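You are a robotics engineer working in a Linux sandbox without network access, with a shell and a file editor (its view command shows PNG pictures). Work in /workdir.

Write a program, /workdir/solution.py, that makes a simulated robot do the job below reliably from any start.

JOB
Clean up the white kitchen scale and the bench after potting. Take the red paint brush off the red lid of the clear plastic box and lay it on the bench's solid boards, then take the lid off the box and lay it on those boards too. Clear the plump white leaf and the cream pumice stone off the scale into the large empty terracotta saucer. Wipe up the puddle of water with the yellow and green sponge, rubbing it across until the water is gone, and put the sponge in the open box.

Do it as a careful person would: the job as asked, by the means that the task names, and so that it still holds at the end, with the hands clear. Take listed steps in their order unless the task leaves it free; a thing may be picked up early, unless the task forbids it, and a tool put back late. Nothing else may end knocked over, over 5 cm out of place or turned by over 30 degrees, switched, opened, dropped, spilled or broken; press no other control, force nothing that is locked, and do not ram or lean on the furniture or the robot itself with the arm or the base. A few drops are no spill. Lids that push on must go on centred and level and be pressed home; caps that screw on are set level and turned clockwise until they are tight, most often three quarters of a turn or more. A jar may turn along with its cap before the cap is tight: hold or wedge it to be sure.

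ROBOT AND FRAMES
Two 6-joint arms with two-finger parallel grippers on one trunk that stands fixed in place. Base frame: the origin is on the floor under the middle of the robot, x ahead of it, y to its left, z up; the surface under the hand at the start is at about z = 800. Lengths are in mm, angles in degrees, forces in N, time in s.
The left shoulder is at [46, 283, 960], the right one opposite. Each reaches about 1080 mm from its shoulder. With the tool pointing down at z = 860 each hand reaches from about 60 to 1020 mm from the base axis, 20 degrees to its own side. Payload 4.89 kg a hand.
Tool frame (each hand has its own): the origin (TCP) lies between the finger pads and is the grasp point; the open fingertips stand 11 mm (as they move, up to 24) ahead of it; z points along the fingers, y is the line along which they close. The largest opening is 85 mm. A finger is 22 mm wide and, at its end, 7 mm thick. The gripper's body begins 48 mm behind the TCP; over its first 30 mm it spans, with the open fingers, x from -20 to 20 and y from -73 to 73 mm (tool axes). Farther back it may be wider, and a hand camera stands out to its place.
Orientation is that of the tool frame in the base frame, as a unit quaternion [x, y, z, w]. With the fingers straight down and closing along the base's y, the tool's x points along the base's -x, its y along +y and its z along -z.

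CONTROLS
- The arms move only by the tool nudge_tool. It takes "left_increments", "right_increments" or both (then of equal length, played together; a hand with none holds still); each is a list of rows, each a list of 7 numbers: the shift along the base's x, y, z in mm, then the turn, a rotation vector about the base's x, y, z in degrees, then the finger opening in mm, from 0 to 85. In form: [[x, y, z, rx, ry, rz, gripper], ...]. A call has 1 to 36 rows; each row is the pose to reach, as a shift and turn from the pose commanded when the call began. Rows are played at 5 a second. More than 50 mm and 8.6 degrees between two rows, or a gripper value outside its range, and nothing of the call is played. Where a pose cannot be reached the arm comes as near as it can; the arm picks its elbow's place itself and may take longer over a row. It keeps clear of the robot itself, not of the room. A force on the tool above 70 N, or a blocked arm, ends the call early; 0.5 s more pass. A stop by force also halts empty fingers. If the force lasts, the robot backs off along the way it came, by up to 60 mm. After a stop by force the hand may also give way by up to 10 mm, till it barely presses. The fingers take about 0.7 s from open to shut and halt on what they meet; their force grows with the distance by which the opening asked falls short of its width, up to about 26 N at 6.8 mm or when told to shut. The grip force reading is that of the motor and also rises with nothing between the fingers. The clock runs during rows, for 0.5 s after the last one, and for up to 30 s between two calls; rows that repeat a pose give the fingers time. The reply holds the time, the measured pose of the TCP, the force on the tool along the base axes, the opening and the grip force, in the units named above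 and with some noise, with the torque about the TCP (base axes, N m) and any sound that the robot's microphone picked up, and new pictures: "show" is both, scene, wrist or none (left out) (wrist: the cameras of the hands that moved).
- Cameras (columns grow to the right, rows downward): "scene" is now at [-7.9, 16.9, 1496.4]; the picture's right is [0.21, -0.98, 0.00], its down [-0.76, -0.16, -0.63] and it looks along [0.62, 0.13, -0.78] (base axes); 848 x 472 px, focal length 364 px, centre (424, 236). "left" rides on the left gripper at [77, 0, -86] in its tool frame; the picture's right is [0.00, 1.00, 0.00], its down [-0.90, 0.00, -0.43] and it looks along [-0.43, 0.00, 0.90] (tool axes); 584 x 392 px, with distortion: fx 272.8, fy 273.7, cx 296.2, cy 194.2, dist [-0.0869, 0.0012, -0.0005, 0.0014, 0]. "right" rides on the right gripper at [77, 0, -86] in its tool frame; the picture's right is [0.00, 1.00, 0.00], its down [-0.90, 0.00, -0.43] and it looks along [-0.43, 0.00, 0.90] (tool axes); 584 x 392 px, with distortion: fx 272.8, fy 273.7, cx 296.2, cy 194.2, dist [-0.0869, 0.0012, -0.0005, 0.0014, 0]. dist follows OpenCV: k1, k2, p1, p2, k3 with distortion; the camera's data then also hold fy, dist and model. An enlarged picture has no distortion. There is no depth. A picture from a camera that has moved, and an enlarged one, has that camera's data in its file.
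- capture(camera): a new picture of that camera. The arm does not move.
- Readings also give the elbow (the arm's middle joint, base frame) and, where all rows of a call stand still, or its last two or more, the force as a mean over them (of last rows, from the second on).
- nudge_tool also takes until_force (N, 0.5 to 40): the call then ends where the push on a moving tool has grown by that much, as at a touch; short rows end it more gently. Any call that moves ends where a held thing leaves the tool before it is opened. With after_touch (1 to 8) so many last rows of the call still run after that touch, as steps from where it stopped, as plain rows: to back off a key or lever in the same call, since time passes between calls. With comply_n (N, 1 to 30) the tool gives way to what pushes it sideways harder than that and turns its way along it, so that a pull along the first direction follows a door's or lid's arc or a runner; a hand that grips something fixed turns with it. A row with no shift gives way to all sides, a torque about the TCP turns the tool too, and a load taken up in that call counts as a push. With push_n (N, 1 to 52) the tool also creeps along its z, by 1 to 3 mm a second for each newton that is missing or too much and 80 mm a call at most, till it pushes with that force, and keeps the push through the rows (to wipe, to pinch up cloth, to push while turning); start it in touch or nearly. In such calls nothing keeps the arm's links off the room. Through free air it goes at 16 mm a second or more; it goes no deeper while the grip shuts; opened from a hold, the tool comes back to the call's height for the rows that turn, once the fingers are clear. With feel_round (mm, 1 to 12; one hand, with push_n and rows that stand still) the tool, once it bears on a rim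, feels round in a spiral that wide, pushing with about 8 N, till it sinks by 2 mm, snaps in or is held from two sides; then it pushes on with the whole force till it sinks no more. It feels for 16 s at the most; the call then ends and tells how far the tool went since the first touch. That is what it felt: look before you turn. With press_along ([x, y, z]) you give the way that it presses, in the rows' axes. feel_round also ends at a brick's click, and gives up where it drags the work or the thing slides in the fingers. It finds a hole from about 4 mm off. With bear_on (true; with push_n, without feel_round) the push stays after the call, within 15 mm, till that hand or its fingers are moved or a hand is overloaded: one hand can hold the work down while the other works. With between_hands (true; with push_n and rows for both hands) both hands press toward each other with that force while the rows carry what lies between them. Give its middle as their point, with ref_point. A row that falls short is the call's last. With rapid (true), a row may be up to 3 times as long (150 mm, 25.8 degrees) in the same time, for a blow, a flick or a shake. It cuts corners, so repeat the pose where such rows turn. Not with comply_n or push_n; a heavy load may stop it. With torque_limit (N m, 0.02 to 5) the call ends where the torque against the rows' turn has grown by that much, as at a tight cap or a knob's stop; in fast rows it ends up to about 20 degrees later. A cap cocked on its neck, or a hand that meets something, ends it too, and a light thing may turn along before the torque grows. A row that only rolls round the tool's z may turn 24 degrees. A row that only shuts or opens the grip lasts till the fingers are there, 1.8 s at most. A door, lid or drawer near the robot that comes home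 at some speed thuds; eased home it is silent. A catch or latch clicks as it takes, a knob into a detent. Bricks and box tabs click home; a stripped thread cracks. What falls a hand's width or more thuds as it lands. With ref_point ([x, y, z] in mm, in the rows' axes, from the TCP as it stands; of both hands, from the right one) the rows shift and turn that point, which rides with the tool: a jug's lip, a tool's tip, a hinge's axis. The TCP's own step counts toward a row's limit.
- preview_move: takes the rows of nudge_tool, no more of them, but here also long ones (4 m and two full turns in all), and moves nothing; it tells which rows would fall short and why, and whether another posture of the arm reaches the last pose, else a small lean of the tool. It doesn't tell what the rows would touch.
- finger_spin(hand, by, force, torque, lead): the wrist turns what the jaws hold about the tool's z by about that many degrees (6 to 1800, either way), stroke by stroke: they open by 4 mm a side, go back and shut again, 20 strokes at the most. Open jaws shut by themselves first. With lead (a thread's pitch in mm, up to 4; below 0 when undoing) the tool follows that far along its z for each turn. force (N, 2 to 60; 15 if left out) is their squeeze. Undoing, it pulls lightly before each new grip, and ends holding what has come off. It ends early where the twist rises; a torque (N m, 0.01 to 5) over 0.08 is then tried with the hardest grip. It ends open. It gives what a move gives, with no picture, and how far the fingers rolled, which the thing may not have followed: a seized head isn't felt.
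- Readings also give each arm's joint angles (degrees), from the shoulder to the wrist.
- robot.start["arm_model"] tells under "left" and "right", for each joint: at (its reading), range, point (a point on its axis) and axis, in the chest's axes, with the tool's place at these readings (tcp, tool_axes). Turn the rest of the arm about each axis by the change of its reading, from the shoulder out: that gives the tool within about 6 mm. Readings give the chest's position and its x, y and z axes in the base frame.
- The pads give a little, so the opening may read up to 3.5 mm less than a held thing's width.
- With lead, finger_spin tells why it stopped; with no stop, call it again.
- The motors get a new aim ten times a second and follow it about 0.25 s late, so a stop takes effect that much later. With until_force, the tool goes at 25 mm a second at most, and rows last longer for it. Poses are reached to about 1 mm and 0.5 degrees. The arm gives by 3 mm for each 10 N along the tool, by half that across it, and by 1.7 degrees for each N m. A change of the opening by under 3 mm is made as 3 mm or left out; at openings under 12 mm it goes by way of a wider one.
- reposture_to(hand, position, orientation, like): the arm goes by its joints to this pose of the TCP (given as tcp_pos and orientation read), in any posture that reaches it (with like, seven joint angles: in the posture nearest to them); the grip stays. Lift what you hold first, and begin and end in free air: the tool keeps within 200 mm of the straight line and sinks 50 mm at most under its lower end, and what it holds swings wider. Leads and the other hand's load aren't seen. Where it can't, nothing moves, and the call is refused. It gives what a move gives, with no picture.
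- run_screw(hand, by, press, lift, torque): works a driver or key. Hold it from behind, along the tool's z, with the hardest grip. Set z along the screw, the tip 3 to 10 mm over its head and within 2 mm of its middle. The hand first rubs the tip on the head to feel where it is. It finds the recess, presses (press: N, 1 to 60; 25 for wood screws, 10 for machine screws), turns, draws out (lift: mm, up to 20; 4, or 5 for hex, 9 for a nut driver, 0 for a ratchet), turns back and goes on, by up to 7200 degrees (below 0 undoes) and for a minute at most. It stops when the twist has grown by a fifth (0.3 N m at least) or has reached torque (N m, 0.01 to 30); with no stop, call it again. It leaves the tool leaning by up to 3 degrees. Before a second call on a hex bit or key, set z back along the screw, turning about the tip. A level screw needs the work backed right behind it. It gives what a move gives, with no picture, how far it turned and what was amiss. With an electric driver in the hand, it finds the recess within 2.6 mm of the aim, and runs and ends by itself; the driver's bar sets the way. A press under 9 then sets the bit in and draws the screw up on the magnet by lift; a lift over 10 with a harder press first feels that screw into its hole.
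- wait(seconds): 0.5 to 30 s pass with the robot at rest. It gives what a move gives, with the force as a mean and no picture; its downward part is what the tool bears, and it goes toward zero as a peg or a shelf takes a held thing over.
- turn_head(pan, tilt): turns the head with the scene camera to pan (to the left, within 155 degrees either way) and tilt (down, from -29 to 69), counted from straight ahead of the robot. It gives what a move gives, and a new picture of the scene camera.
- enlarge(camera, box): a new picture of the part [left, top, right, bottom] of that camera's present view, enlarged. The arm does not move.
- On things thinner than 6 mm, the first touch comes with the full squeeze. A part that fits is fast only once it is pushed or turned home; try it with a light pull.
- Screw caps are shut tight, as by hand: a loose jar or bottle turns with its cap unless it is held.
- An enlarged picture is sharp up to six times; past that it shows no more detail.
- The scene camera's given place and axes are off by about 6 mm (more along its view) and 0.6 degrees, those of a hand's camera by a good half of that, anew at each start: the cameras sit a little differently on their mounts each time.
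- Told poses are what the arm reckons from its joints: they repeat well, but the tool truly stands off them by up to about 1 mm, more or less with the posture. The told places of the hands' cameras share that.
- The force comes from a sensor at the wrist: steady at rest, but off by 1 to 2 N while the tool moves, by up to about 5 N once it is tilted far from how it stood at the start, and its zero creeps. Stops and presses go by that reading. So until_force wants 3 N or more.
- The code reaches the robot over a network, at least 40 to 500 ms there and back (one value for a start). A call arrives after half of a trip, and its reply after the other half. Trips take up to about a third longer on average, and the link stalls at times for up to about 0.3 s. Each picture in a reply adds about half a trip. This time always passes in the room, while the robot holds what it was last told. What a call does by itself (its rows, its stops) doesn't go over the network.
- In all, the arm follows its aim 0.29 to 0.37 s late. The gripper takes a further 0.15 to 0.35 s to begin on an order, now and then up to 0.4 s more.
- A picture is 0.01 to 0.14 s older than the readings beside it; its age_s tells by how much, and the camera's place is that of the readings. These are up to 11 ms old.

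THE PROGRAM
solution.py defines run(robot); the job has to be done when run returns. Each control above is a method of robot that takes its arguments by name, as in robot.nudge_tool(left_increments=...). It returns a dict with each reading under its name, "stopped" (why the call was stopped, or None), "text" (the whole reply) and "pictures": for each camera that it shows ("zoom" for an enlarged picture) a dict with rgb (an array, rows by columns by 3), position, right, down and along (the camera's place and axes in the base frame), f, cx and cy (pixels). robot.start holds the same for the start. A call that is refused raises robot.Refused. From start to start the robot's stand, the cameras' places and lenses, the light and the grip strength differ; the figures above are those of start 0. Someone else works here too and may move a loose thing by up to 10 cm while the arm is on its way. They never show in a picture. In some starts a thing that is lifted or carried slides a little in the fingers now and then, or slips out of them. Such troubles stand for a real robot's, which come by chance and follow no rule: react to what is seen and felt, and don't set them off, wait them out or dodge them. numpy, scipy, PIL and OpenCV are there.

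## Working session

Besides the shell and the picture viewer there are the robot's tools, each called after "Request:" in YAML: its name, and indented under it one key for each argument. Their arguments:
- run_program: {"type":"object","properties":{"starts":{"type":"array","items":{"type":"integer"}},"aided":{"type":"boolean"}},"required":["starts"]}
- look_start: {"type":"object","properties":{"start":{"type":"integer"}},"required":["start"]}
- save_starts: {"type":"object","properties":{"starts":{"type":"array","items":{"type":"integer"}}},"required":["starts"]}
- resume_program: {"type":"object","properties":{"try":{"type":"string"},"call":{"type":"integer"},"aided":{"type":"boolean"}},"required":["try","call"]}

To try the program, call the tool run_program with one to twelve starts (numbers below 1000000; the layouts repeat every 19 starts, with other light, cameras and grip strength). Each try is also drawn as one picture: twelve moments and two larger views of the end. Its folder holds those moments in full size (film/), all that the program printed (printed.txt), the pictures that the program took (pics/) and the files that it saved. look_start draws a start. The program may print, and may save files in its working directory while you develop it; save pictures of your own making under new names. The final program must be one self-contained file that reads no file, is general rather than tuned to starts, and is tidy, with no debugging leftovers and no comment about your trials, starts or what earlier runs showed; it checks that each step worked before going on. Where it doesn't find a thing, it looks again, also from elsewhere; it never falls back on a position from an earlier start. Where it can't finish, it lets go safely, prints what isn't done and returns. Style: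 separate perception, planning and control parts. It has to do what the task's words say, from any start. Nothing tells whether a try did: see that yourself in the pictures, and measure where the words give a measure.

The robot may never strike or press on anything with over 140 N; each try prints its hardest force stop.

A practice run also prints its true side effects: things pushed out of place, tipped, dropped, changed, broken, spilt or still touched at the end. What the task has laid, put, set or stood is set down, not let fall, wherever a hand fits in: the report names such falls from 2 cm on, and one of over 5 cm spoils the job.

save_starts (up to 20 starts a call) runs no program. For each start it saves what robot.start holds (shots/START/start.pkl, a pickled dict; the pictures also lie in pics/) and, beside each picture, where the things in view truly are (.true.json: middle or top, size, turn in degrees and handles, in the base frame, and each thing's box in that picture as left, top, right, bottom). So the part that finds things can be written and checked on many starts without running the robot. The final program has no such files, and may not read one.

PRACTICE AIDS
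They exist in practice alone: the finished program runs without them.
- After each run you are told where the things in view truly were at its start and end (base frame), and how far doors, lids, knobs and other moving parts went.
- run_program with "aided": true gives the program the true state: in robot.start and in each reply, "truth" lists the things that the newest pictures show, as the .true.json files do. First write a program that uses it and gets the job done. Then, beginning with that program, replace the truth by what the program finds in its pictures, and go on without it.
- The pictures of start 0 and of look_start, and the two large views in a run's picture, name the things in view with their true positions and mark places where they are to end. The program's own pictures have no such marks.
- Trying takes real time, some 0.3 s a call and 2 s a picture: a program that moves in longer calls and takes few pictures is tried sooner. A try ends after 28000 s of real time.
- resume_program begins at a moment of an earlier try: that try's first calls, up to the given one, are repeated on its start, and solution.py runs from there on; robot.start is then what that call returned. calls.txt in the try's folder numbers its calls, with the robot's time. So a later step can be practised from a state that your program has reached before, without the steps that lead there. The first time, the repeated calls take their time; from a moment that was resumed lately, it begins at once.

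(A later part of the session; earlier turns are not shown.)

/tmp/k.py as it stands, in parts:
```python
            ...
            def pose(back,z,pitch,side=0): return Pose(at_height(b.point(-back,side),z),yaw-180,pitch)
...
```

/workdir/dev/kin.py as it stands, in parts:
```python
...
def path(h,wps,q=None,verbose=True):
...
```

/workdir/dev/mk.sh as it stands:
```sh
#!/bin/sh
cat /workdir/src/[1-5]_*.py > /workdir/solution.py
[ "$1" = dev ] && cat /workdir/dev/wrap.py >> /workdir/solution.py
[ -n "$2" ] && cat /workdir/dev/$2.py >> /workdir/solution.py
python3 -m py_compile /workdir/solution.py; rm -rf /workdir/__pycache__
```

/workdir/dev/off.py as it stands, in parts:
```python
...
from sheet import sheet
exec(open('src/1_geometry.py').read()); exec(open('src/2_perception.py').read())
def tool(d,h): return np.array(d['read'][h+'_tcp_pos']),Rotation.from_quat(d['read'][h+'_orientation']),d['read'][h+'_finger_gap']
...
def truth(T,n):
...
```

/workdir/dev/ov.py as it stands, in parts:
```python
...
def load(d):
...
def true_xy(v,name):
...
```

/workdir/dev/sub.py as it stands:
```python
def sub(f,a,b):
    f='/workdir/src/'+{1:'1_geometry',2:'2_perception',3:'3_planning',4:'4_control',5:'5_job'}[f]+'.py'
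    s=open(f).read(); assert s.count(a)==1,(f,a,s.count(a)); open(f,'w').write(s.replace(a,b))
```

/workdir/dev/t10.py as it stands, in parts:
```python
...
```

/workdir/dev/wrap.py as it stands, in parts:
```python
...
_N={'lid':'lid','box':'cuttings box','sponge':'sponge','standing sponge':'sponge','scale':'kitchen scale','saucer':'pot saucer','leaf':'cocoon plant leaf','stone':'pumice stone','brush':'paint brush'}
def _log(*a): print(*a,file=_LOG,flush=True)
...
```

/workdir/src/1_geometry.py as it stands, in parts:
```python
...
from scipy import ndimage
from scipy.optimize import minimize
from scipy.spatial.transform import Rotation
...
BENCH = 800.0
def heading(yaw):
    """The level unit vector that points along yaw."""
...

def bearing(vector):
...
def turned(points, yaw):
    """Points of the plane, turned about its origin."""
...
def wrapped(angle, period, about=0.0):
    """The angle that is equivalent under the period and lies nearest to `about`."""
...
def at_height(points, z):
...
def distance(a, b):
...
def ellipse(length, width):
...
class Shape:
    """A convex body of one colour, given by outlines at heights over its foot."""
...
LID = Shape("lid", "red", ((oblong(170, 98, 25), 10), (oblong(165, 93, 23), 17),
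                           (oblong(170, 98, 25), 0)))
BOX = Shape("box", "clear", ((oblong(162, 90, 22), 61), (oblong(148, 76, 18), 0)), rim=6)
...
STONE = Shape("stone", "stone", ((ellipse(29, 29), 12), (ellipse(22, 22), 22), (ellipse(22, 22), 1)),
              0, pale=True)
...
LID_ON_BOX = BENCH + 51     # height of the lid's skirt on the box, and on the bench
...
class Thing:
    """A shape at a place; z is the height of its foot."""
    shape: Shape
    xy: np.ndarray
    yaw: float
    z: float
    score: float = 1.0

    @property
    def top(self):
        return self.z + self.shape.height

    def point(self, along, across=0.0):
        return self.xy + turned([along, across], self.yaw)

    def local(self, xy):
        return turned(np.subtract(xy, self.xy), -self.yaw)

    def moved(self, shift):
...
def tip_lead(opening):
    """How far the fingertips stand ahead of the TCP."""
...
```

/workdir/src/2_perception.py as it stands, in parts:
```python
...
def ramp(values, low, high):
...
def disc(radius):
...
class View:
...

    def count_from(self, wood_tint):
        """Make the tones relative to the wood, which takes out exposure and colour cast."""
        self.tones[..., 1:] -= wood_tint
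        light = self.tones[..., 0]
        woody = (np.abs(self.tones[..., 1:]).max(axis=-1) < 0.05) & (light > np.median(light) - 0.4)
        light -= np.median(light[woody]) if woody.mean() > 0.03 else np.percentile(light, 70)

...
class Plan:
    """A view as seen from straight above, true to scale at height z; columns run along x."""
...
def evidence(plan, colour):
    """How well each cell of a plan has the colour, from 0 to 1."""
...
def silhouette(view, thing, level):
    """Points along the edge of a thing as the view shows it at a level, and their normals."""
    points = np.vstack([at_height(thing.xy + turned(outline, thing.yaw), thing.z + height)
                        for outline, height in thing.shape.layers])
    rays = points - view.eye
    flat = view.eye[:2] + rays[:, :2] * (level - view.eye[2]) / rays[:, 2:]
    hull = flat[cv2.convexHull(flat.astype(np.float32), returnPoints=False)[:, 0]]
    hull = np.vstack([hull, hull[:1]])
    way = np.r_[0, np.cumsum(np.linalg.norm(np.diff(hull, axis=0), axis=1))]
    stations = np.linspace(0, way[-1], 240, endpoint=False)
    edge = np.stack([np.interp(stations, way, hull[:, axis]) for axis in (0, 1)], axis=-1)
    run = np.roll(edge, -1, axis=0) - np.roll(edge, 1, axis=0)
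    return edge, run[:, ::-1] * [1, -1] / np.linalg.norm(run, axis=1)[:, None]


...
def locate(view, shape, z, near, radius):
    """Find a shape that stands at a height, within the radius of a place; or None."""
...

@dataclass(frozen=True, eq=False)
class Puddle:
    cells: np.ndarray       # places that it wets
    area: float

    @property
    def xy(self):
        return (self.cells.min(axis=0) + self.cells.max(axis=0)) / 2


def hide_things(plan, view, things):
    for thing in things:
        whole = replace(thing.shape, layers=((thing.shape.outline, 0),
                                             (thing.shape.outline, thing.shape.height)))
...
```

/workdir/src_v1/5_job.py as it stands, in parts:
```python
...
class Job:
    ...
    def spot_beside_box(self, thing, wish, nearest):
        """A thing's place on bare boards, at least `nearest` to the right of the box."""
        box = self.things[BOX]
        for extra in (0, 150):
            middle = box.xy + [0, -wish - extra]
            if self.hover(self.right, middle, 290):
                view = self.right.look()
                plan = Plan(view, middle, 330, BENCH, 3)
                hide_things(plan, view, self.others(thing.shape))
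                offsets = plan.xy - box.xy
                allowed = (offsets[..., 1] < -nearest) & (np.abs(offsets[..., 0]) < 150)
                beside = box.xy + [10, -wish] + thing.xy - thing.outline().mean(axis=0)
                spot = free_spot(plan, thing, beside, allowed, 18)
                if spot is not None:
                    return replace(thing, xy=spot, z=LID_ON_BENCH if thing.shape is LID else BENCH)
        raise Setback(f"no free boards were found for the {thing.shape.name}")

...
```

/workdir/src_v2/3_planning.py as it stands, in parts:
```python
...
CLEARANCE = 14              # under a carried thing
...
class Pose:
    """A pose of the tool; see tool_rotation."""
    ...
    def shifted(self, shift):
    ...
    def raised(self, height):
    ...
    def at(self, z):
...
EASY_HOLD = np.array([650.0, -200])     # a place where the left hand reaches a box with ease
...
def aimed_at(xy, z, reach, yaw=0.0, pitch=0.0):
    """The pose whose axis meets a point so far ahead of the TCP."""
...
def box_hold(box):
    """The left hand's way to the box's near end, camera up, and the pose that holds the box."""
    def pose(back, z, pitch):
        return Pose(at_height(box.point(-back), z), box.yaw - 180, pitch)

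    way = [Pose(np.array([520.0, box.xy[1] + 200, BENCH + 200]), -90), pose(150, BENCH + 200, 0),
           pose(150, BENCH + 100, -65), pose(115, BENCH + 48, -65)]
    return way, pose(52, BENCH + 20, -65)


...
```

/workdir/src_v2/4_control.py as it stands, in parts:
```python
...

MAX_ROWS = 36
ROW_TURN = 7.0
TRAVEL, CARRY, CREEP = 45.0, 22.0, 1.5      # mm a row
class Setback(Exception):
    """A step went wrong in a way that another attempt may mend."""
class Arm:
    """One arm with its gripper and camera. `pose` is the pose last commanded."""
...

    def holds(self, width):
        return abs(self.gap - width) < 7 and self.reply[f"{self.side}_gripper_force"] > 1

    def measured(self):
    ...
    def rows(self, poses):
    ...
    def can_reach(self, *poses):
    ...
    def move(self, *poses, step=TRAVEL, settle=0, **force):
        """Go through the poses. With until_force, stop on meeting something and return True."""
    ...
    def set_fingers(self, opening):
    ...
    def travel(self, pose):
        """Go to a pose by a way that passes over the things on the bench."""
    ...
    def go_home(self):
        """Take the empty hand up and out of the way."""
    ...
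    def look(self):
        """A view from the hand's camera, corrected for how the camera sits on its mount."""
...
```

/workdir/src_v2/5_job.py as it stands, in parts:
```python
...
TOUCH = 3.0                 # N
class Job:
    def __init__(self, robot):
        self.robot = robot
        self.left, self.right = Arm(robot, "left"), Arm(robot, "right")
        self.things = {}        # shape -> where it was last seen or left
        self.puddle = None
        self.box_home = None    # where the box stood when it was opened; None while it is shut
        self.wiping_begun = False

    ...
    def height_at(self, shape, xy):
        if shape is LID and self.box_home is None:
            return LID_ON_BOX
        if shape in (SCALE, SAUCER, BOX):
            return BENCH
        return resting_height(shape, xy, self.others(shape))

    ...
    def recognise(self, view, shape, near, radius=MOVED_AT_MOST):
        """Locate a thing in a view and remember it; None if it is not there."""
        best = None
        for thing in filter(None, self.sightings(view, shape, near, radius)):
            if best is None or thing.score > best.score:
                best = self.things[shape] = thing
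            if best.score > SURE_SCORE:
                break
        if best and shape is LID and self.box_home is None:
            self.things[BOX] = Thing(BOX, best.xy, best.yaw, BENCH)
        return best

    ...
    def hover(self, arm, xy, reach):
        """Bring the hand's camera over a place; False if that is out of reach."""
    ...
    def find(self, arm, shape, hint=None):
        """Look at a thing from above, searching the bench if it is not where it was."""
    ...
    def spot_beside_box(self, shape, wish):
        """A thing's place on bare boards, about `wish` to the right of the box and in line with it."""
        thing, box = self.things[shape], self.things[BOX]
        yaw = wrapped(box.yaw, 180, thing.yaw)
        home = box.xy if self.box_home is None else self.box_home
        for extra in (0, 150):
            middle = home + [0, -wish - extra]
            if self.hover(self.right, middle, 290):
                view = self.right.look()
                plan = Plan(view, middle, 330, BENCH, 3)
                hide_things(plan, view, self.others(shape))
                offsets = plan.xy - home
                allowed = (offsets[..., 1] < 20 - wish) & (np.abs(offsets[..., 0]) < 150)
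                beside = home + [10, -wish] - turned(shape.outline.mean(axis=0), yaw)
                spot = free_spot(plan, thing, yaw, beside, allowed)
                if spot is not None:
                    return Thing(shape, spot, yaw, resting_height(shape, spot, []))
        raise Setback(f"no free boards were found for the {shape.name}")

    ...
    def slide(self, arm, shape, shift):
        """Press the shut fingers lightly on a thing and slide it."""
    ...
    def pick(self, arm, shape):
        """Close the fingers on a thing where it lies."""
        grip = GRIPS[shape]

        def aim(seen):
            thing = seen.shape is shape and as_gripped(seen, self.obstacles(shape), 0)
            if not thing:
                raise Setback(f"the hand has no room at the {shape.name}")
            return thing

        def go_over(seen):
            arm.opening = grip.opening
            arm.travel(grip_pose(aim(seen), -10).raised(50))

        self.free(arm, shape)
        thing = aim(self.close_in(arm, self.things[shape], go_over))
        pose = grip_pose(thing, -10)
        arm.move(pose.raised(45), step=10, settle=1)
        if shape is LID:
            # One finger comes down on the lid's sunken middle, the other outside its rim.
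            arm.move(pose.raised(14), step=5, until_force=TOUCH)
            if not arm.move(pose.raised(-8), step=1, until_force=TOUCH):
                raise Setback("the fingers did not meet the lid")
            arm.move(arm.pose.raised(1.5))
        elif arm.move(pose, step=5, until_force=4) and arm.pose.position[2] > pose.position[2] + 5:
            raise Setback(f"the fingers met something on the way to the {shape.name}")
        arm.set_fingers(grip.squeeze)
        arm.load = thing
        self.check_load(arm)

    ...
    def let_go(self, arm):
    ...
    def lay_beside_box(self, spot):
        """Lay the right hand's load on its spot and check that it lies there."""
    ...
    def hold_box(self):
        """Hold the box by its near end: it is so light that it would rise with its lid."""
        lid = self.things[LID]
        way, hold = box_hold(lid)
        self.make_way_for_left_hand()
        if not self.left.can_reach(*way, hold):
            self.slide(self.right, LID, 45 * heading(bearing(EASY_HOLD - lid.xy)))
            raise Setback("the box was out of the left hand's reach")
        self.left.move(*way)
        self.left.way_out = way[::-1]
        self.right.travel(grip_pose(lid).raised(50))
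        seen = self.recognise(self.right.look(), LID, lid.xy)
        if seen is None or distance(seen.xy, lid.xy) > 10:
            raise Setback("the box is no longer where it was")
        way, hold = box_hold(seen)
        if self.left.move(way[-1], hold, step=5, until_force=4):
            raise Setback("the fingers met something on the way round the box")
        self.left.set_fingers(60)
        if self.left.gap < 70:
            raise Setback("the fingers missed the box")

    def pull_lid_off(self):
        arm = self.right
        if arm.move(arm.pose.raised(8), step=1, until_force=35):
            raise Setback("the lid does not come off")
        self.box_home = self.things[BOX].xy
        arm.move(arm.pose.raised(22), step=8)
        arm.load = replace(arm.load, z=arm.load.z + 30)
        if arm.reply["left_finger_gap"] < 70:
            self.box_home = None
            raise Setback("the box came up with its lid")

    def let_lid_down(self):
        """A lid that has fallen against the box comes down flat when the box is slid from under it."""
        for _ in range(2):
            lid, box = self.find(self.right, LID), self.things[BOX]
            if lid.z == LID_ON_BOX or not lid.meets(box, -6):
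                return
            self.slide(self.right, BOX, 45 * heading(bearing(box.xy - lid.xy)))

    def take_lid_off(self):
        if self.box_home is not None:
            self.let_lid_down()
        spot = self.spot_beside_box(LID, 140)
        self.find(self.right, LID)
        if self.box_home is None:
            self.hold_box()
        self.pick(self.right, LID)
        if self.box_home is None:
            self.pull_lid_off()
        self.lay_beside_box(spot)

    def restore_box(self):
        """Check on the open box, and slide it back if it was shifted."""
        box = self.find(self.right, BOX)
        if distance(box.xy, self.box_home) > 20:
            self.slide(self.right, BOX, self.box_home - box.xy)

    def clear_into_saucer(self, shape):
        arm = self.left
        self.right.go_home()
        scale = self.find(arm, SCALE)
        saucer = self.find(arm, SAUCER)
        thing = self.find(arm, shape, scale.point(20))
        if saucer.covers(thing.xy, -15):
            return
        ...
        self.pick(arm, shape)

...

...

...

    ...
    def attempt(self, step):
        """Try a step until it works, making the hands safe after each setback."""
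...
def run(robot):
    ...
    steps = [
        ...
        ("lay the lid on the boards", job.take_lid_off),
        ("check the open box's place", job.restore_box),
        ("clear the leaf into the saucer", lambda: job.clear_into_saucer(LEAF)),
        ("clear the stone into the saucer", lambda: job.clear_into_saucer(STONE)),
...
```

```bash
cd /workdir; n=$(grep -n "FAKE SLIP" runs/024_start24/log.txt | sed -n 4p | cut -d: -f1); sed -n "$((n-1)),$((n+40))p" runs/024_start24/log.txt | cut -c1-130 | grep -v "capture"; python3 - <<'E'
import sys; sys.path.insert(0,'dev')
from ov import *
for k,v in enumerate(load('runs/024_start24')):
    if any(c[0]=='stone' for c in v.calls) and k<48: print(k,v.truth['pumice stone']['centre'],v.calls[0][2].round(),v.eye.round())
E
```

```text
      true pumice stone [692.0, 133.0, 845.0] -> [750.0, 162.0, 830.0] -177.0 84
FAKE SLIP
202 t398 l 4 [824. 160. 901.] gap 37.4 gf 0.0 F [-0.3, 0.1, -1.0] 
204 t399 l 2 [824. 160. 950.] gap 37.4 gf 0.0 F [-0.5, -0.4, -1.5] 
206 t403 l 12 [ 480.  330. 1100.] gap 85.0 gf 0.0 F [-0.3, 0.2, -1.0] 
208 t406 l 8 [ 668.  169. 1030.] gap 85.0 gf 0.1 F [-0.4, 0.3, -1.2] 
   LOC scale [669. 170.] yaw -0 z 800 s 0.94 err [-1.3 -0.3] -0
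211 t410 l 7 [889. 170. 990.] gap 85.0 gf 0.0 F [0.3, 0.5, -1.1] 
   LOC saucer [889. 170.] yaw 0 z 800 s 0.85 err [-1.5  0.1] 0
215 t413 l 5 [824. 161. 930.] gap 85.0 gf 0.0 F [-0.6, 0.2, -1.5] 
   LOC stone none 
   LOC stone none 
   LOC stone none 
220 t418 l 6 [874. 201. 930.] gap 85.0 gf 0.1 F [-0.1, 0.0, -0.9] 
   LOC stone none 
   LOC stone none 
   LOC stone none 
225 t423 l 7 [757. 201. 930.] gap 85.0 gf 0.0 F [0.0, -0.2, -0.4] 
   LOC stone none 
   LOC stone none 
   LOC stone none 
230 t428 l 8 [874.  84. 930.] gap 85.0 gf 0.0 F [-0.2, -0.3, -0.4] 
   LOC stone none 
   LOC stone none 
   LOC stone none 
235 t433 l 7 [757.  84. 931.] gap 85.0 gf 0.0 F [-0.1, 0.0, -0.9] 
   LOC stone none 
   LOC stone none 
   LOC stone none 
240 t438 l 10 [874. 318. 930.] gap 85.0 gf 0.1 F [0.1, 0.0, -0.9] 
   LOC stone none 
   LOC stone none 
   LOC stone none 
245 t442 l 7 [757. 318. 931.] gap 85.0 gf 0.1 F [-0.7, 0.1, -1.4] 
24 [692.0, 133.0, 829.0] [691. 206.] [ 612.  170. 1018.]
36 [692.0, 133.0, 829.0] [689. 133.] [ 612.  134. 1019.]
37 [692.0, 133.0, 829.0] [689. 132.] [613. 133. 984.]
40 [750.0, 162.0, 830.0] [824. 161.] [ 748.  161. 1019.]
41 [750.0, 162.0, 830.0] [874. 201.] [ 797.  201. 1019.]
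42 [750.0, 162.0, 830.0] [757. 201.] [ 680.  202. 1019.]
43 [750.0, 162.0, 830.0] [874.  84.] [ 797.   84. 1020.]
44 [750.0, 162.0, 830.0] [757.  84.] [ 681.   85. 1019.]
45 [750.0, 162.0, 830.0] [874. 318.] [ 798.  319. 1019.]
46 [750.0, 162.0, 830.0] [757. 318.] [ 680.  318. 1019.]
47 [750.0, 162.0, 830.0] [640. 201.] [ 563.  201. 1019.]
```

```bash
cd /workdir; python3 dev/t10.py 024_start24,40,stone 024_start24,42,stone 024_start24,44,stone; python3 - <<'E'
import sys; sys.path.insert(0,'dev')
import ov
from ov import *
ov.MIN_SCORE=0.01
V=load('runs/024_start24')
for k in (40,42,44):
    v=V[k]; t=locate(v,STONE,818,true_xy(v,'stone'),40); print(t and (t.xy,t.score))
E
```

```text
None
(array([747.54663683, 160.20462339]), 0.020845117047429085)
(array([760.09191592, 163.50239138]), 0.15470856428146362)
```

View /workdir/viz/a.png

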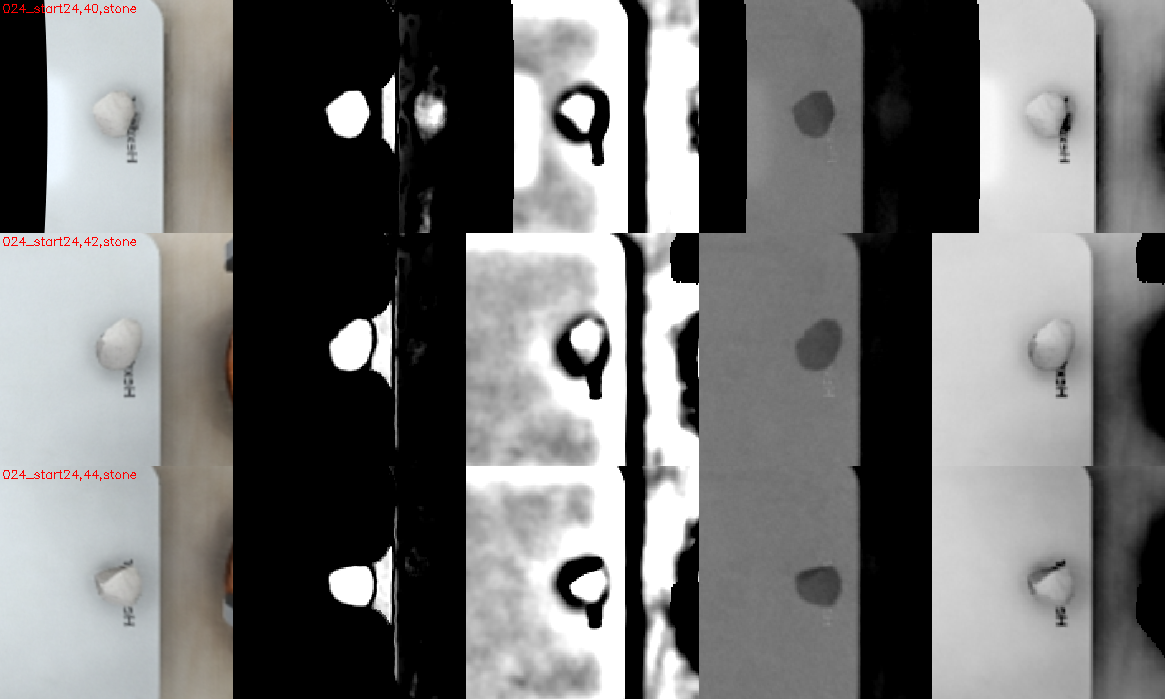

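```bash
cd /workdir; cat > /tmp/e.py <<'E'
import sys; sys.path.insert(0,'dev')
from sub import sub
sub(2,'''        tint = (ramp(np.maximum(cooler, ground - cool), 0.015, 0.04)
                * ramp(cool, -0.03, 0.02) * ramp(cool, 0.19, 0.15))
''','''        apart = np.where(ground < 0.05, cooler, ground - cool)
        tint = ramp(apart, 0.015, 0.04) * ramp(cool, -0.03, 0.02) * ramp(cool, 0.19, 0.15)
''')
sub(1,'''STONE = Shape("stone", "stone", ((ellipse(29, 29), 12), (ellipse(22, 22), 22), (ellipse(22, 22), 1)),
              0, pale=True)''','''STONE = Shape("stone", "stone",
              ((ellipse(29, 29), 12), (ellipse(22, 22), 22), (ellipse(22, 22), 1)), period=0)''')
E
python3 /tmp/e.py; time python3 dev/bench.py stone $(cat dev/set1) runs/024_start2[34]
```

```text
('stone', 'neg804') 17 score [0.31 0.35 0.37] 019_start10 26 [907. 124.]
('stone', 'neg818') 114 score [0.1  0.29 0.51] 022_start2 23 [581.  76.]
('stone', 'pos804') 17 score [0.77 0.81 0.84 0.88] err [2.3 3.5 3.8] 018_start4 26
('stone', 'pos818') 44 score [0.77 0.78 0.87 0.89] err [2.9 3.9 4.9] 024_start24 94
real	0m45.412s
user	1m1.601s
sys	0m6.898s
```

```bash
cd /workdir; cat > /tmp/e.py <<'E'
import sys; sys.path.insert(0,'dev')
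from sub import sub
sub(1,'from scipy.optimize import minimize','from scipy.optimize import least_squares, minimize')
# perception
sub(2,'''    def count_from(self, wood_tint):''','''    def cast(self, points, z):
        """Where the lines of sight through points cross a height."""
        rays = points - self.eye
        return self.eye[:2] + rays[:, :2] * (z - self.eye[2]) / rays[:, 2:]

    def count_from(self, wood_tint):''')
sub(2,'''    points = np.vstack([at_height(thing.xy + turned(outline, thing.yaw), thing.z + height)
                        for outline, height in thing.shape.layers])
    rays = points - view.eye
    flat = view.eye[:2] + rays[:, :2] * (level - view.eye[2]) / rays[:, 2:]
''','''    flat = view.cast(thing.placed(thing.shape.corners), level)
''')
sub(1,'''    @property
    def height(self):
        return max(z for _, z in self.layers)
''','''    @property
    def height(self):
        return max(z for _, z in self.layers)

    @property
    def corners(self):
        return np.vstack([at_height(outline, z) for outline, z in self.layers])
''')
sub(1,'''    """A shape at a place; z is the height of its foot."""
    shape: Shape
    xy: np.ndarray
    yaw: float
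    z: float
    score: float = 1.0
''','''    """A shape at a place; z is the height of its foot, and a tilt raises its right side."""
    shape: Shape
    xy: np.ndarray
    yaw: float
    z: float
    score: float = 1.0
    tilt: float = 0.0
''')
sub(1,'''    def local(self, xy):
        return turned(np.subtract(xy, self.xy), -self.yaw)
''','''    def placed(self, points):
        """Base-frame places of points that are given in the thing's own axes."""
        rotation = Rotation.from_euler("ZX", [self.yaw, -self.tilt], degrees=True)
        return at_height(self.xy, self.z) + rotation.apply(points)
''')
sub(2,'''@dataclass(frozen=True, eq=False)
class Puddle:''','''def locate_tilted(view, shape, near):
    """Fit a shape that may be tilted about its length to the largest patch of its colour."""
    plan = Plan(view, near, 240, BENCH + 50, 1.0)
    labels, count = ndimage.label((evidence(plan, shape.colour) > 0.5) & plan.seen)
    if not count:
        return None
    patch = labels == 1 + np.argmax(np.bincount(labels.ravel())[1:])
    cells, ways = plan.xy[patch], heading(np.arange(0, 360, 10))
    reach, farthest = (cells @ ways).max(axis=0), (cells @ ways).argmax(axis=0)
    in_sight = cv2.erode(plan.seen.astype(np.uint8), disc(3), borderValue=0)[patch][farthest] > 0

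    def posed(pose):
        return Thing(shape, pose[:2], pose[2], pose[3], tilt=pose[4])

    def misfit(pose):
        excess = (view.cast(posed(pose).placed(shape.corners), plan.z) @ ways).max(axis=0) - reach
        return np.where(in_sight, excess, np.minimum(excess, 0))

    length = bearing(np.linalg.eigh(np.cov(cells.T))[1][:, 1])
    bounds = [-np.inf] * 3 + [BENCH - 10, -10], [np.inf] * 3 + [BENCH + 90, 95]
    best = min((least_squares(misfit, [*cells.mean(axis=0), yaw, plan.z, tilt], bounds=bounds)
                for yaw in (length, length + 180) for tilt in (10, 45, 85)), key=lambda fit: fit.cost)
    return posed(best.x) if best.fun.std() < 2 and in_sight.mean() > 0.7 else None


@dataclass(frozen=True, eq=False)
class Puddle:''')
# planning
sub(3,'''    def pose(back, z, pitch):
        return Pose(at_height(box.point(-back), z), box.yaw - 180, pitch)

    way = [Pose(np.array([520.0, box.xy[1] + 200, BENCH + 200]), -90), pose(150, BENCH + 200, 0),
           pose(150, BENCH + 100, -65), pose(115, BENCH + 48, -65)]
    return way, pose(52, BENCH + 20, -65)
''','''    def pose(back, aside, height, pitch):
        return Pose(at_height(box.point(-back, aside), BENCH + height), box.yaw - 180, pitch)

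    way = [Pose(np.array([520.0, box.xy[1] + 250, BENCH + 200]), -90), pose(150, 110, 180, -30),
           pose(150, 0, 100, -65), pose(115, 0, 48, -65)]
    return way, pose(52, 0, 20, -65)


def edge_pinch(lid):
    """The pose that pinches a tilted lid's raised edge."""
    edge = lid.placed([0, -43, 9])
    return aimed_at(edge[:2], edge[2] - 4, tip_lead(17), wrapped(lid.yaw, 180))


def tipping_poses(lid, spot):
    """Pinch poses that turn a tilted lid down about its lower edge until it lies on the spot."""
    pivot = replace(spot, yaw=lid.yaw).point(0, 49)
    tilted = [Thing(LID, np.zeros(2), lid.yaw, 0.0, tilt=tilt) for tilt in np.linspace(lid.tilt, 0, 8)]
    return [edge_pinch(state).shifted(at_height(pivot, BENCH) - state.placed([0, 49, 0]))
            for state in tilted]
''')
sub(4,'MAX_ROWS = 36\n','MAX_ROWS = 25               # keeps the turn of one call under half a circle\n')
# job
sub(5,'''        self.box_home = None    # where the box stood when it was opened; None while it is shut
''','''        self.box_open = False
''')
sub(5,'''        if shape is LID and self.box_home is None:
            return LID_ON_BOX''','''        if shape is LID and not self.box_open:
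            return LID_ON_BOX''')
sub(5,'''        if best and shape is LID and self.box_home is None:''','''        if best and shape is LID and not self.box_open:''')
sub(5,'''        home = box.xy if self.box_home is None else self.box_home
''','')
sub(5,'middle = home + [0, -wish - extra]','middle = box.xy + [0, -wish - extra]')
sub(5,'offsets = plan.xy - home','offsets = plan.xy - box.xy')
sub(5,'beside = home + [10, -wish]','beside = box.xy + [10, -wish]')
sub(5,'arm.move(arm.pose.raised(1.5))','arm.move(arm.pose.raised(0.5))')
sub(5,'''        if not self.left.can_reach(*way, hold):
            self.slide(self.right, LID, 45 * heading(bearing(EASY_HOLD - lid.xy)))
            raise Setback("the box was out of the left hand's reach")
        self.left.move(*way)
''','''        self.left.move(way[0])
        if not self.left.can_reach(*way[1:], hold):
            self.left.go_home()
            self.slide(self.right, LID, 40 * heading(bearing(EASY_HOLD - lid.xy)))
            raise Setback("the box was out of the left hand's reach")
        self.left.move(*way[1:])
''')
s=open('src/5_job.py').read()
a=s.index('    def pull_lid_off'); b=s.index('    def clear_into_saucer')
s=s[:a]+'''    def pull_lid_off(self):
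        arm = self.right
        if arm.move(arm.pose.raised(8), step=1, until_force=35):
            raise Setback("the lid does not come off")
        self.box_open = True
        arm.move(arm.pose.raised(22), step=8)
        arm.load = replace(arm.load, z=arm.load.z + 30)
        if arm.reply["left_finger_gap"] < 70:
            raise Setback("the box came up with its lid")

    def tilted_lid(self):
        """The lid's pose if it lies askew on or against the box, else None."""
        xy = self.things[LID].xy
        for aside in ([30, 0], [60, 40], [60, -40]):
            lid = self.hover(self.right, xy + aside, 230) and locate_tilted(self.right.look(), LID, xy)
            if lid:
                return lid if lid.tilt > 6 else None
        return None

    def tip_lid_down(self, lid, spot):
        """Pinch a tilted lid by its raised edge and let it down on the spot."""
        arm, pinch, poses = self.right, edge_pinch(lid), tipping_poses(lid, spot)
        self.box_open = True
        arm.opening = 44.0
        arm.travel(pinch.raised(50))
        arm.move(pinch, step=3, until_force=TOUCH)
        arm.set_fingers(0)
        arm.load = lid
        if not arm.holds(17, 11):
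            raise Setback("the fingers missed the lid's raised edge")
        over_box = poses[0].position[2] + BOX.height + CLEARANCE
        arm.move(arm.pose.at(over_box), poses[0].at(over_box), poses[0].raised(12), step=12)
        arm.move(*poses, step=3, until_force=10)
        self.things[LID] = spot
        self.let_go(arm)

    def take_lid_off(self):
        spot = self.spot_beside_box(LID, 140)
        tilted = self.tilted_lid()
        if tilted:
            self.tip_lid_down(tilted, spot)
        on_box = self.find(self.right, LID).z == LID_ON_BOX
        if on_box:
            self.hold_box()
        self.pick(self.right, LID)
        if on_box:
            self.pull_lid_off()
        self.lay_beside_box(spot)

'''+s[b:]
s=s.replace('''        ("check the open box's place", job.restore_box),\n''','')
open('src/5_job.py','w').write(s)
sub(4,'''    def holds(self, width):
        return abs(self.gap - width) < 7 and''','''    def holds(self, width, tolerance=7):
        return abs(self.gap - width) < tolerance and''')
E
python3 /tmp/e.py; grep -n "box_home\|\.local(" src/*.py
cat > dev/t11.py <<'E'
import sys,time; sys.path.insert(0,'dev')
from ov import *
for d in sys.argv[1:]:
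    for k,v in enumerate(load('runs/'+d)):
        c=[c for c in v.calls if c[0]=='lid']
        if not c or not 1060<v.eye[2]<1300 or k>60: continue
        t=v.truth['lid']
        if distance(t['centre'][:2],c[0][2])>130: continue
        t0=time.time(); r=locate_tilted(v,LID,c[0][2])
        print(d,k,'true',t['centre'],t['yaw'],t['tilt'],'|',r and ((r.placed([0,0,8])-t['centre']).round(),'yaw %.0f tilt %.0f'%(r.yaw,r.tilt),edge_pinch(r).position.round()),'%.1fs'%(time.time()-t0))
E
python3 dev/t11.py 024_start23 024_start27 024_start28 | awk 'NR%2' | cut -c1-170
```

```text
024_start23 2 true [650.0, -200.0, 859.0] 1.0 0 | (array([ 0.,  0., -2.]), 'yaw -179 tilt 1', array([ 650., -157.,  879.])) 0.3s
024_start23 12 true [650.0, -200.0, 859.0] 1.0 0 | (array([ 1.,  0., -2.]), 'yaw 1 tilt 0', array([ 651., -243.,  879.])) 0.2s
024_start23 20 true [659.0, -282.0, 838.0] 3.0 40 | (array([ 0.,  1., -3.]), 'yaw -176 tilt 42', array([ 657., -250.,  885.])) 0.2s
024_start23 24 true [661.0, -234.0, 838.0] 6.0 40 | (array([ 0.,  0., -3.]), 'yaw -174 tilt 42', array([ 658., -203.,  885.])) 0.2s
024_start23 28 true [662.0, -188.0, 838.0] 10.0 40 | (array([ 0.,  1., -3.]), 'yaw -171 tilt 42', array([ 657., -156.,  885.])) 0.2s
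024_start23 34 true [658.0, -180.0, 839.0] 10.0 42 | (array([ 1.,  1., -3.]), 'yaw -170 tilt 45', array([ 654., -150.,  888.])) 0.2s
024_start23 38 true [657.0, -142.0, 838.0] 11.0 40 | (array([ 0.,  1., -3.]), 'yaw -169 tilt 42', array([ 651., -110.,  885.])) 0.2s
024_start23 41 true [656.0, -151.0, 813.0] 7.0 3 | (array([ 1., -0., -7.]), 'yaw -173 tilt 1', array([ 652., -109.,  829.])) 0.2s
024_start23 44 true [661.0, -334.0, 813.0] 6.0 3 | (array([ 1.,  0., -6.]), 'yaw 6 tilt -1', array([ 666., -377.,  828.])) 0.2s
024_start23 47 true [667.0, -306.0, 813.0] -1.0 3 | (array([ 1.,  4., -5.]), 'yaw 177 tilt -4', array([ 670., -259.,  826.])) 0.2s
024_start23 49 true [667.0, -306.0, 813.0] -1.0 3 | (array([ 1.,  1., -6.]), 'yaw 358 tilt 0', array([ 666., -348.,  829.])) 0.2s
024_start27 2 true [650.0, -200.0, 859.0] 1.0 0 | (array([ 1., -1., -3.]), 'yaw -179 tilt -0', array([ 650., -158.,  878.])) 0.2s
024_start27 11 true [650.0, -200.0, 859.0] 1.0 0 | (array([ 1., -1., -3.]), 'yaw 1 tilt 1', array([ 652., -244.,  878.])) 0.2s
024_start27 15 true [653.0, -218.0, 867.0] 2.0 13 | (array([ 1., -3., -6.]), 'yaw -177 tilt 14', array([ 652., -179.,  893.])) 0.2s
024_start27 18 true [652.0, -215.0, 865.0] 2.0 13 | (array([ 2., -1., -5.]), 'yaw -178 tilt 12', array([ 653., -174.,  891.])) 0.2s
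024_start27 20 true [652.0, -215.0, 865.0] 2.0 13 | (array([ 2., -2., -4.]), 'yaw -178 tilt 13', array([ 652., -176.,  892.])) 0.2s
024_start27 23 true [652.0, -208.0, 864.0] 2.0 13 | (array([ 2., -2., -4.]), 'yaw -177 tilt 13', array([ 652., -169.,  892.])) 0.2s
024_start27 26 true [652.0, -208.0, 864.0] 2.0 14 | (array([ 2., -1., -4.]), 'yaw -177 tilt 13', array([ 652., -168.,  891.])) 0.2s
024_start27 29 true [652.0, -210.0, 863.0] 1.0 16 | (array([ 2., -2., -4.]), 'yaw -178 tilt 17', array([ 653., -171.,  893.])) 0.2s
024_start28 2 true [650.0, -250.0, 859.0] 1.0 0 | (array([ 1.,  0., -1.]), 'yaw -179 tilt 1', array([ 650., -207.,  881.])) 0.2s
024_start28 13 true [650.0, -250.0, 859.0] 1.0 0 | (array([ 1.,  1., -1.]), 'yaw -179 tilt -1', array([ 651., -206.,  879.])) 0.2s
024_start28 17 true [652.0, -332.0, 849.0] 6.0 90 | (array([ 1.,  8., -3.]), 'yaw 8 tilt 79', array([ 654., -331.,  909.])) 0.1s
024_start28 24 true [652.0, -332.0, 849.0] 6.0 90 | (array([-0.,  5.,  1.]), 'yaw -174 tilt 93', array([ 652., -330.,  913.])) 0.1s
024_start28 31 true [652.0, -332.0, 849.0] 6.0 90 | (array([ 1.,  8., -3.]), 'yaw 8 tilt 79', array([ 654., -331.,  909.])) 0.1s
024_start28 43 true [652.0, -332.0, 849.0] 6.0 90 | None 0.3s
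024_start28 47 true [652.0, -332.0, 849.0] 6.0 90 | (array([-0.,  8., -3.]), 'yaw 7 tilt 81', array([ 652., -330.,  909.])) 0.2s
024_start28 57 true [652.0, -332.0, 849.0] 6.0 90 | (array([ 1.,  8., -3.]), 'yaw 8 tilt 79', array([ 654., -331.,  909.])) 0.2s
```

```bash
cd /workdir; cat > /tmp/e.py <<'E'
import sys; sys.path.insert(0,'dev')
from sub import sub
sub(2,'''def locate_tilted(view, shape, near):
    """Fit a shape that may be tilted about its length to the largest patch of its colour."""
    plan = Plan(view, near, 240, BENCH + 50, 1.0)
    labels, count = ndimage.label((evidence(plan, shape.colour) > 0.5) & plan.seen)
''','''def locate_tilted_lid(view, near, box):
    """Fit a lid that is tilted about its length to the largest red patch; a steep one faces
    away from the box off which it slid. None if no lid fits."""
    plan = Plan(view, near, 240, BENCH + 50, 1.0)
    labels, count = ndimage.label((evidence(plan, LID.colour) > 0.5) & plan.seen)
''')
sub(2,'return Thing(shape, pose[:2], pose[2], pose[3], tilt=pose[4])','return Thing(LID, pose[:2], pose[2], pose[3], tilt=pose[4])')
sub(2,'posed(pose).placed(shape.corners), plan.z)','posed(pose).placed(LID.corners), plan.z)')
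s=open('src/2_perception.py').read()
a=s.index('    length = bearing(np.linalg.eigh'); b=s.index('@dataclass(frozen=True, eq=False)\nclass Puddle')
s=s[:a]+'''    middle, length = cells.mean(axis=0), bearing(np.linalg.eigh(np.cov(cells.T))[1][:, 1])
    yaw = wrapped(length, 180, bearing(box.xy - middle) + 90)
    bounds = [-np.inf] * 3 + [BENCH - 10, -40], [np.inf] * 3 + [BENCH + 90, 95]
    best = min((least_squares(misfit, [*middle, yaw, plan.z, tilt], bounds=bounds)
                for tilt in (-15, 15, 45, 85)), key=lambda fit: fit.cost)
    if best.fun.std() > 2 or in_sight.mean() < 0.7:
        return None
    lid = posed(best.x)
    return lid if lid.tilt >= 0 else replace(lid, yaw=lid.yaw + 180, tilt=-lid.tilt)


'''+s[b:]
open('src/2_perception.py','w').write(s)
sub(5,'''        xy = self.things[LID].xy
        for aside in ([30, 0], [60, 40], [60, -40]):
            lid = self.hover(self.right, xy + aside, 230) and locate_tilted(self.right.look(), LID, xy)
            if lid:
                return lid if lid.tilt > 6 else None
        return None
''','''        xy = self.things[LID].xy
        for aside in ([30, 0], [60, 50], [60, -50]):
            if self.hover(self.right, xy + aside, 230):
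                lid = locate_tilted_lid(self.right.look(), xy, self.things[BOX])
                if lid:
                    return lid if lid.tilt > 6 else None
        return None
''')
E
python3 /tmp/e.py
cat >> dev/wrap.py <<'E'
_ltl=locate_tilted_lid
def locate_tilted_lid(view,near,box):
    t=_ltl(view,near,box); tr=_T.get('lid')
    _log('   TILT',t and '%s yaw %.0f z %.0f tilt %.0f'%(t.placed([0,0,8]).round(),t.yaw,t.z,t.tilt),tr and (tr['centre'],tr['yaw'],tr.get('tilt'))); return t
E
cat > dev/x_lid.py <<'E'

# emulate one lid slip, stop after the lid
_play=Arm.play; _S={}
def _run2(robot):
    rng=np.random.default_rng(int(abs(robot.start['left_tcp_pos'][0]*10+robot.start['right_tcp_pos'][1]*1000))+SEED)
    _S[LID]=dict(d=rng.uniform(-15,75),p0=None)
    job=Job(robot)
    for st in (job.prepare,job.take_brush_off,job.take_lid_off): print(job.attempt(st))
SEED=1
_run=_run2
def play(self,steps,force):
    s=self.load and _S.get(self.load.shape)
    if s and not force:
        if s['p0'] is None: s['p0']=self.pose.position[:2]
        ks=[k for k,p in enumerate(steps) if distance(p.position[:2],s['p0'])>s['d']+10]
        if ks:
            k=ks[0]; steps=steps[:k+2]; rows=self.rows(steps); key=list(rows)[0]
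            for r in rows[key][max(0,k-2):]: r[6]=min(85,self.gap+10)
            rows[key]+=[rows[key][-1]]*2
            self.reply=self.robot.nudge_tool(**rows); self.pose,self.rotation=self.measured(); self.opening=rows[key][-1][6]
            print('FAKE SLIP',self.load.shape.name,round(s['d']),_T[_N[self.load.shape.name]]['centre'],_T[_N[self.load.shape.name]].get('tilt')); _log('FAKE SLIP')
            del _S[self.load.shape]; self.slipped=True; raise Setback('fake')
    return _play(self,steps,force)
Arm.play=play
E
sh dev/mk.sh dev x_lid
```

```text
(no output)
```

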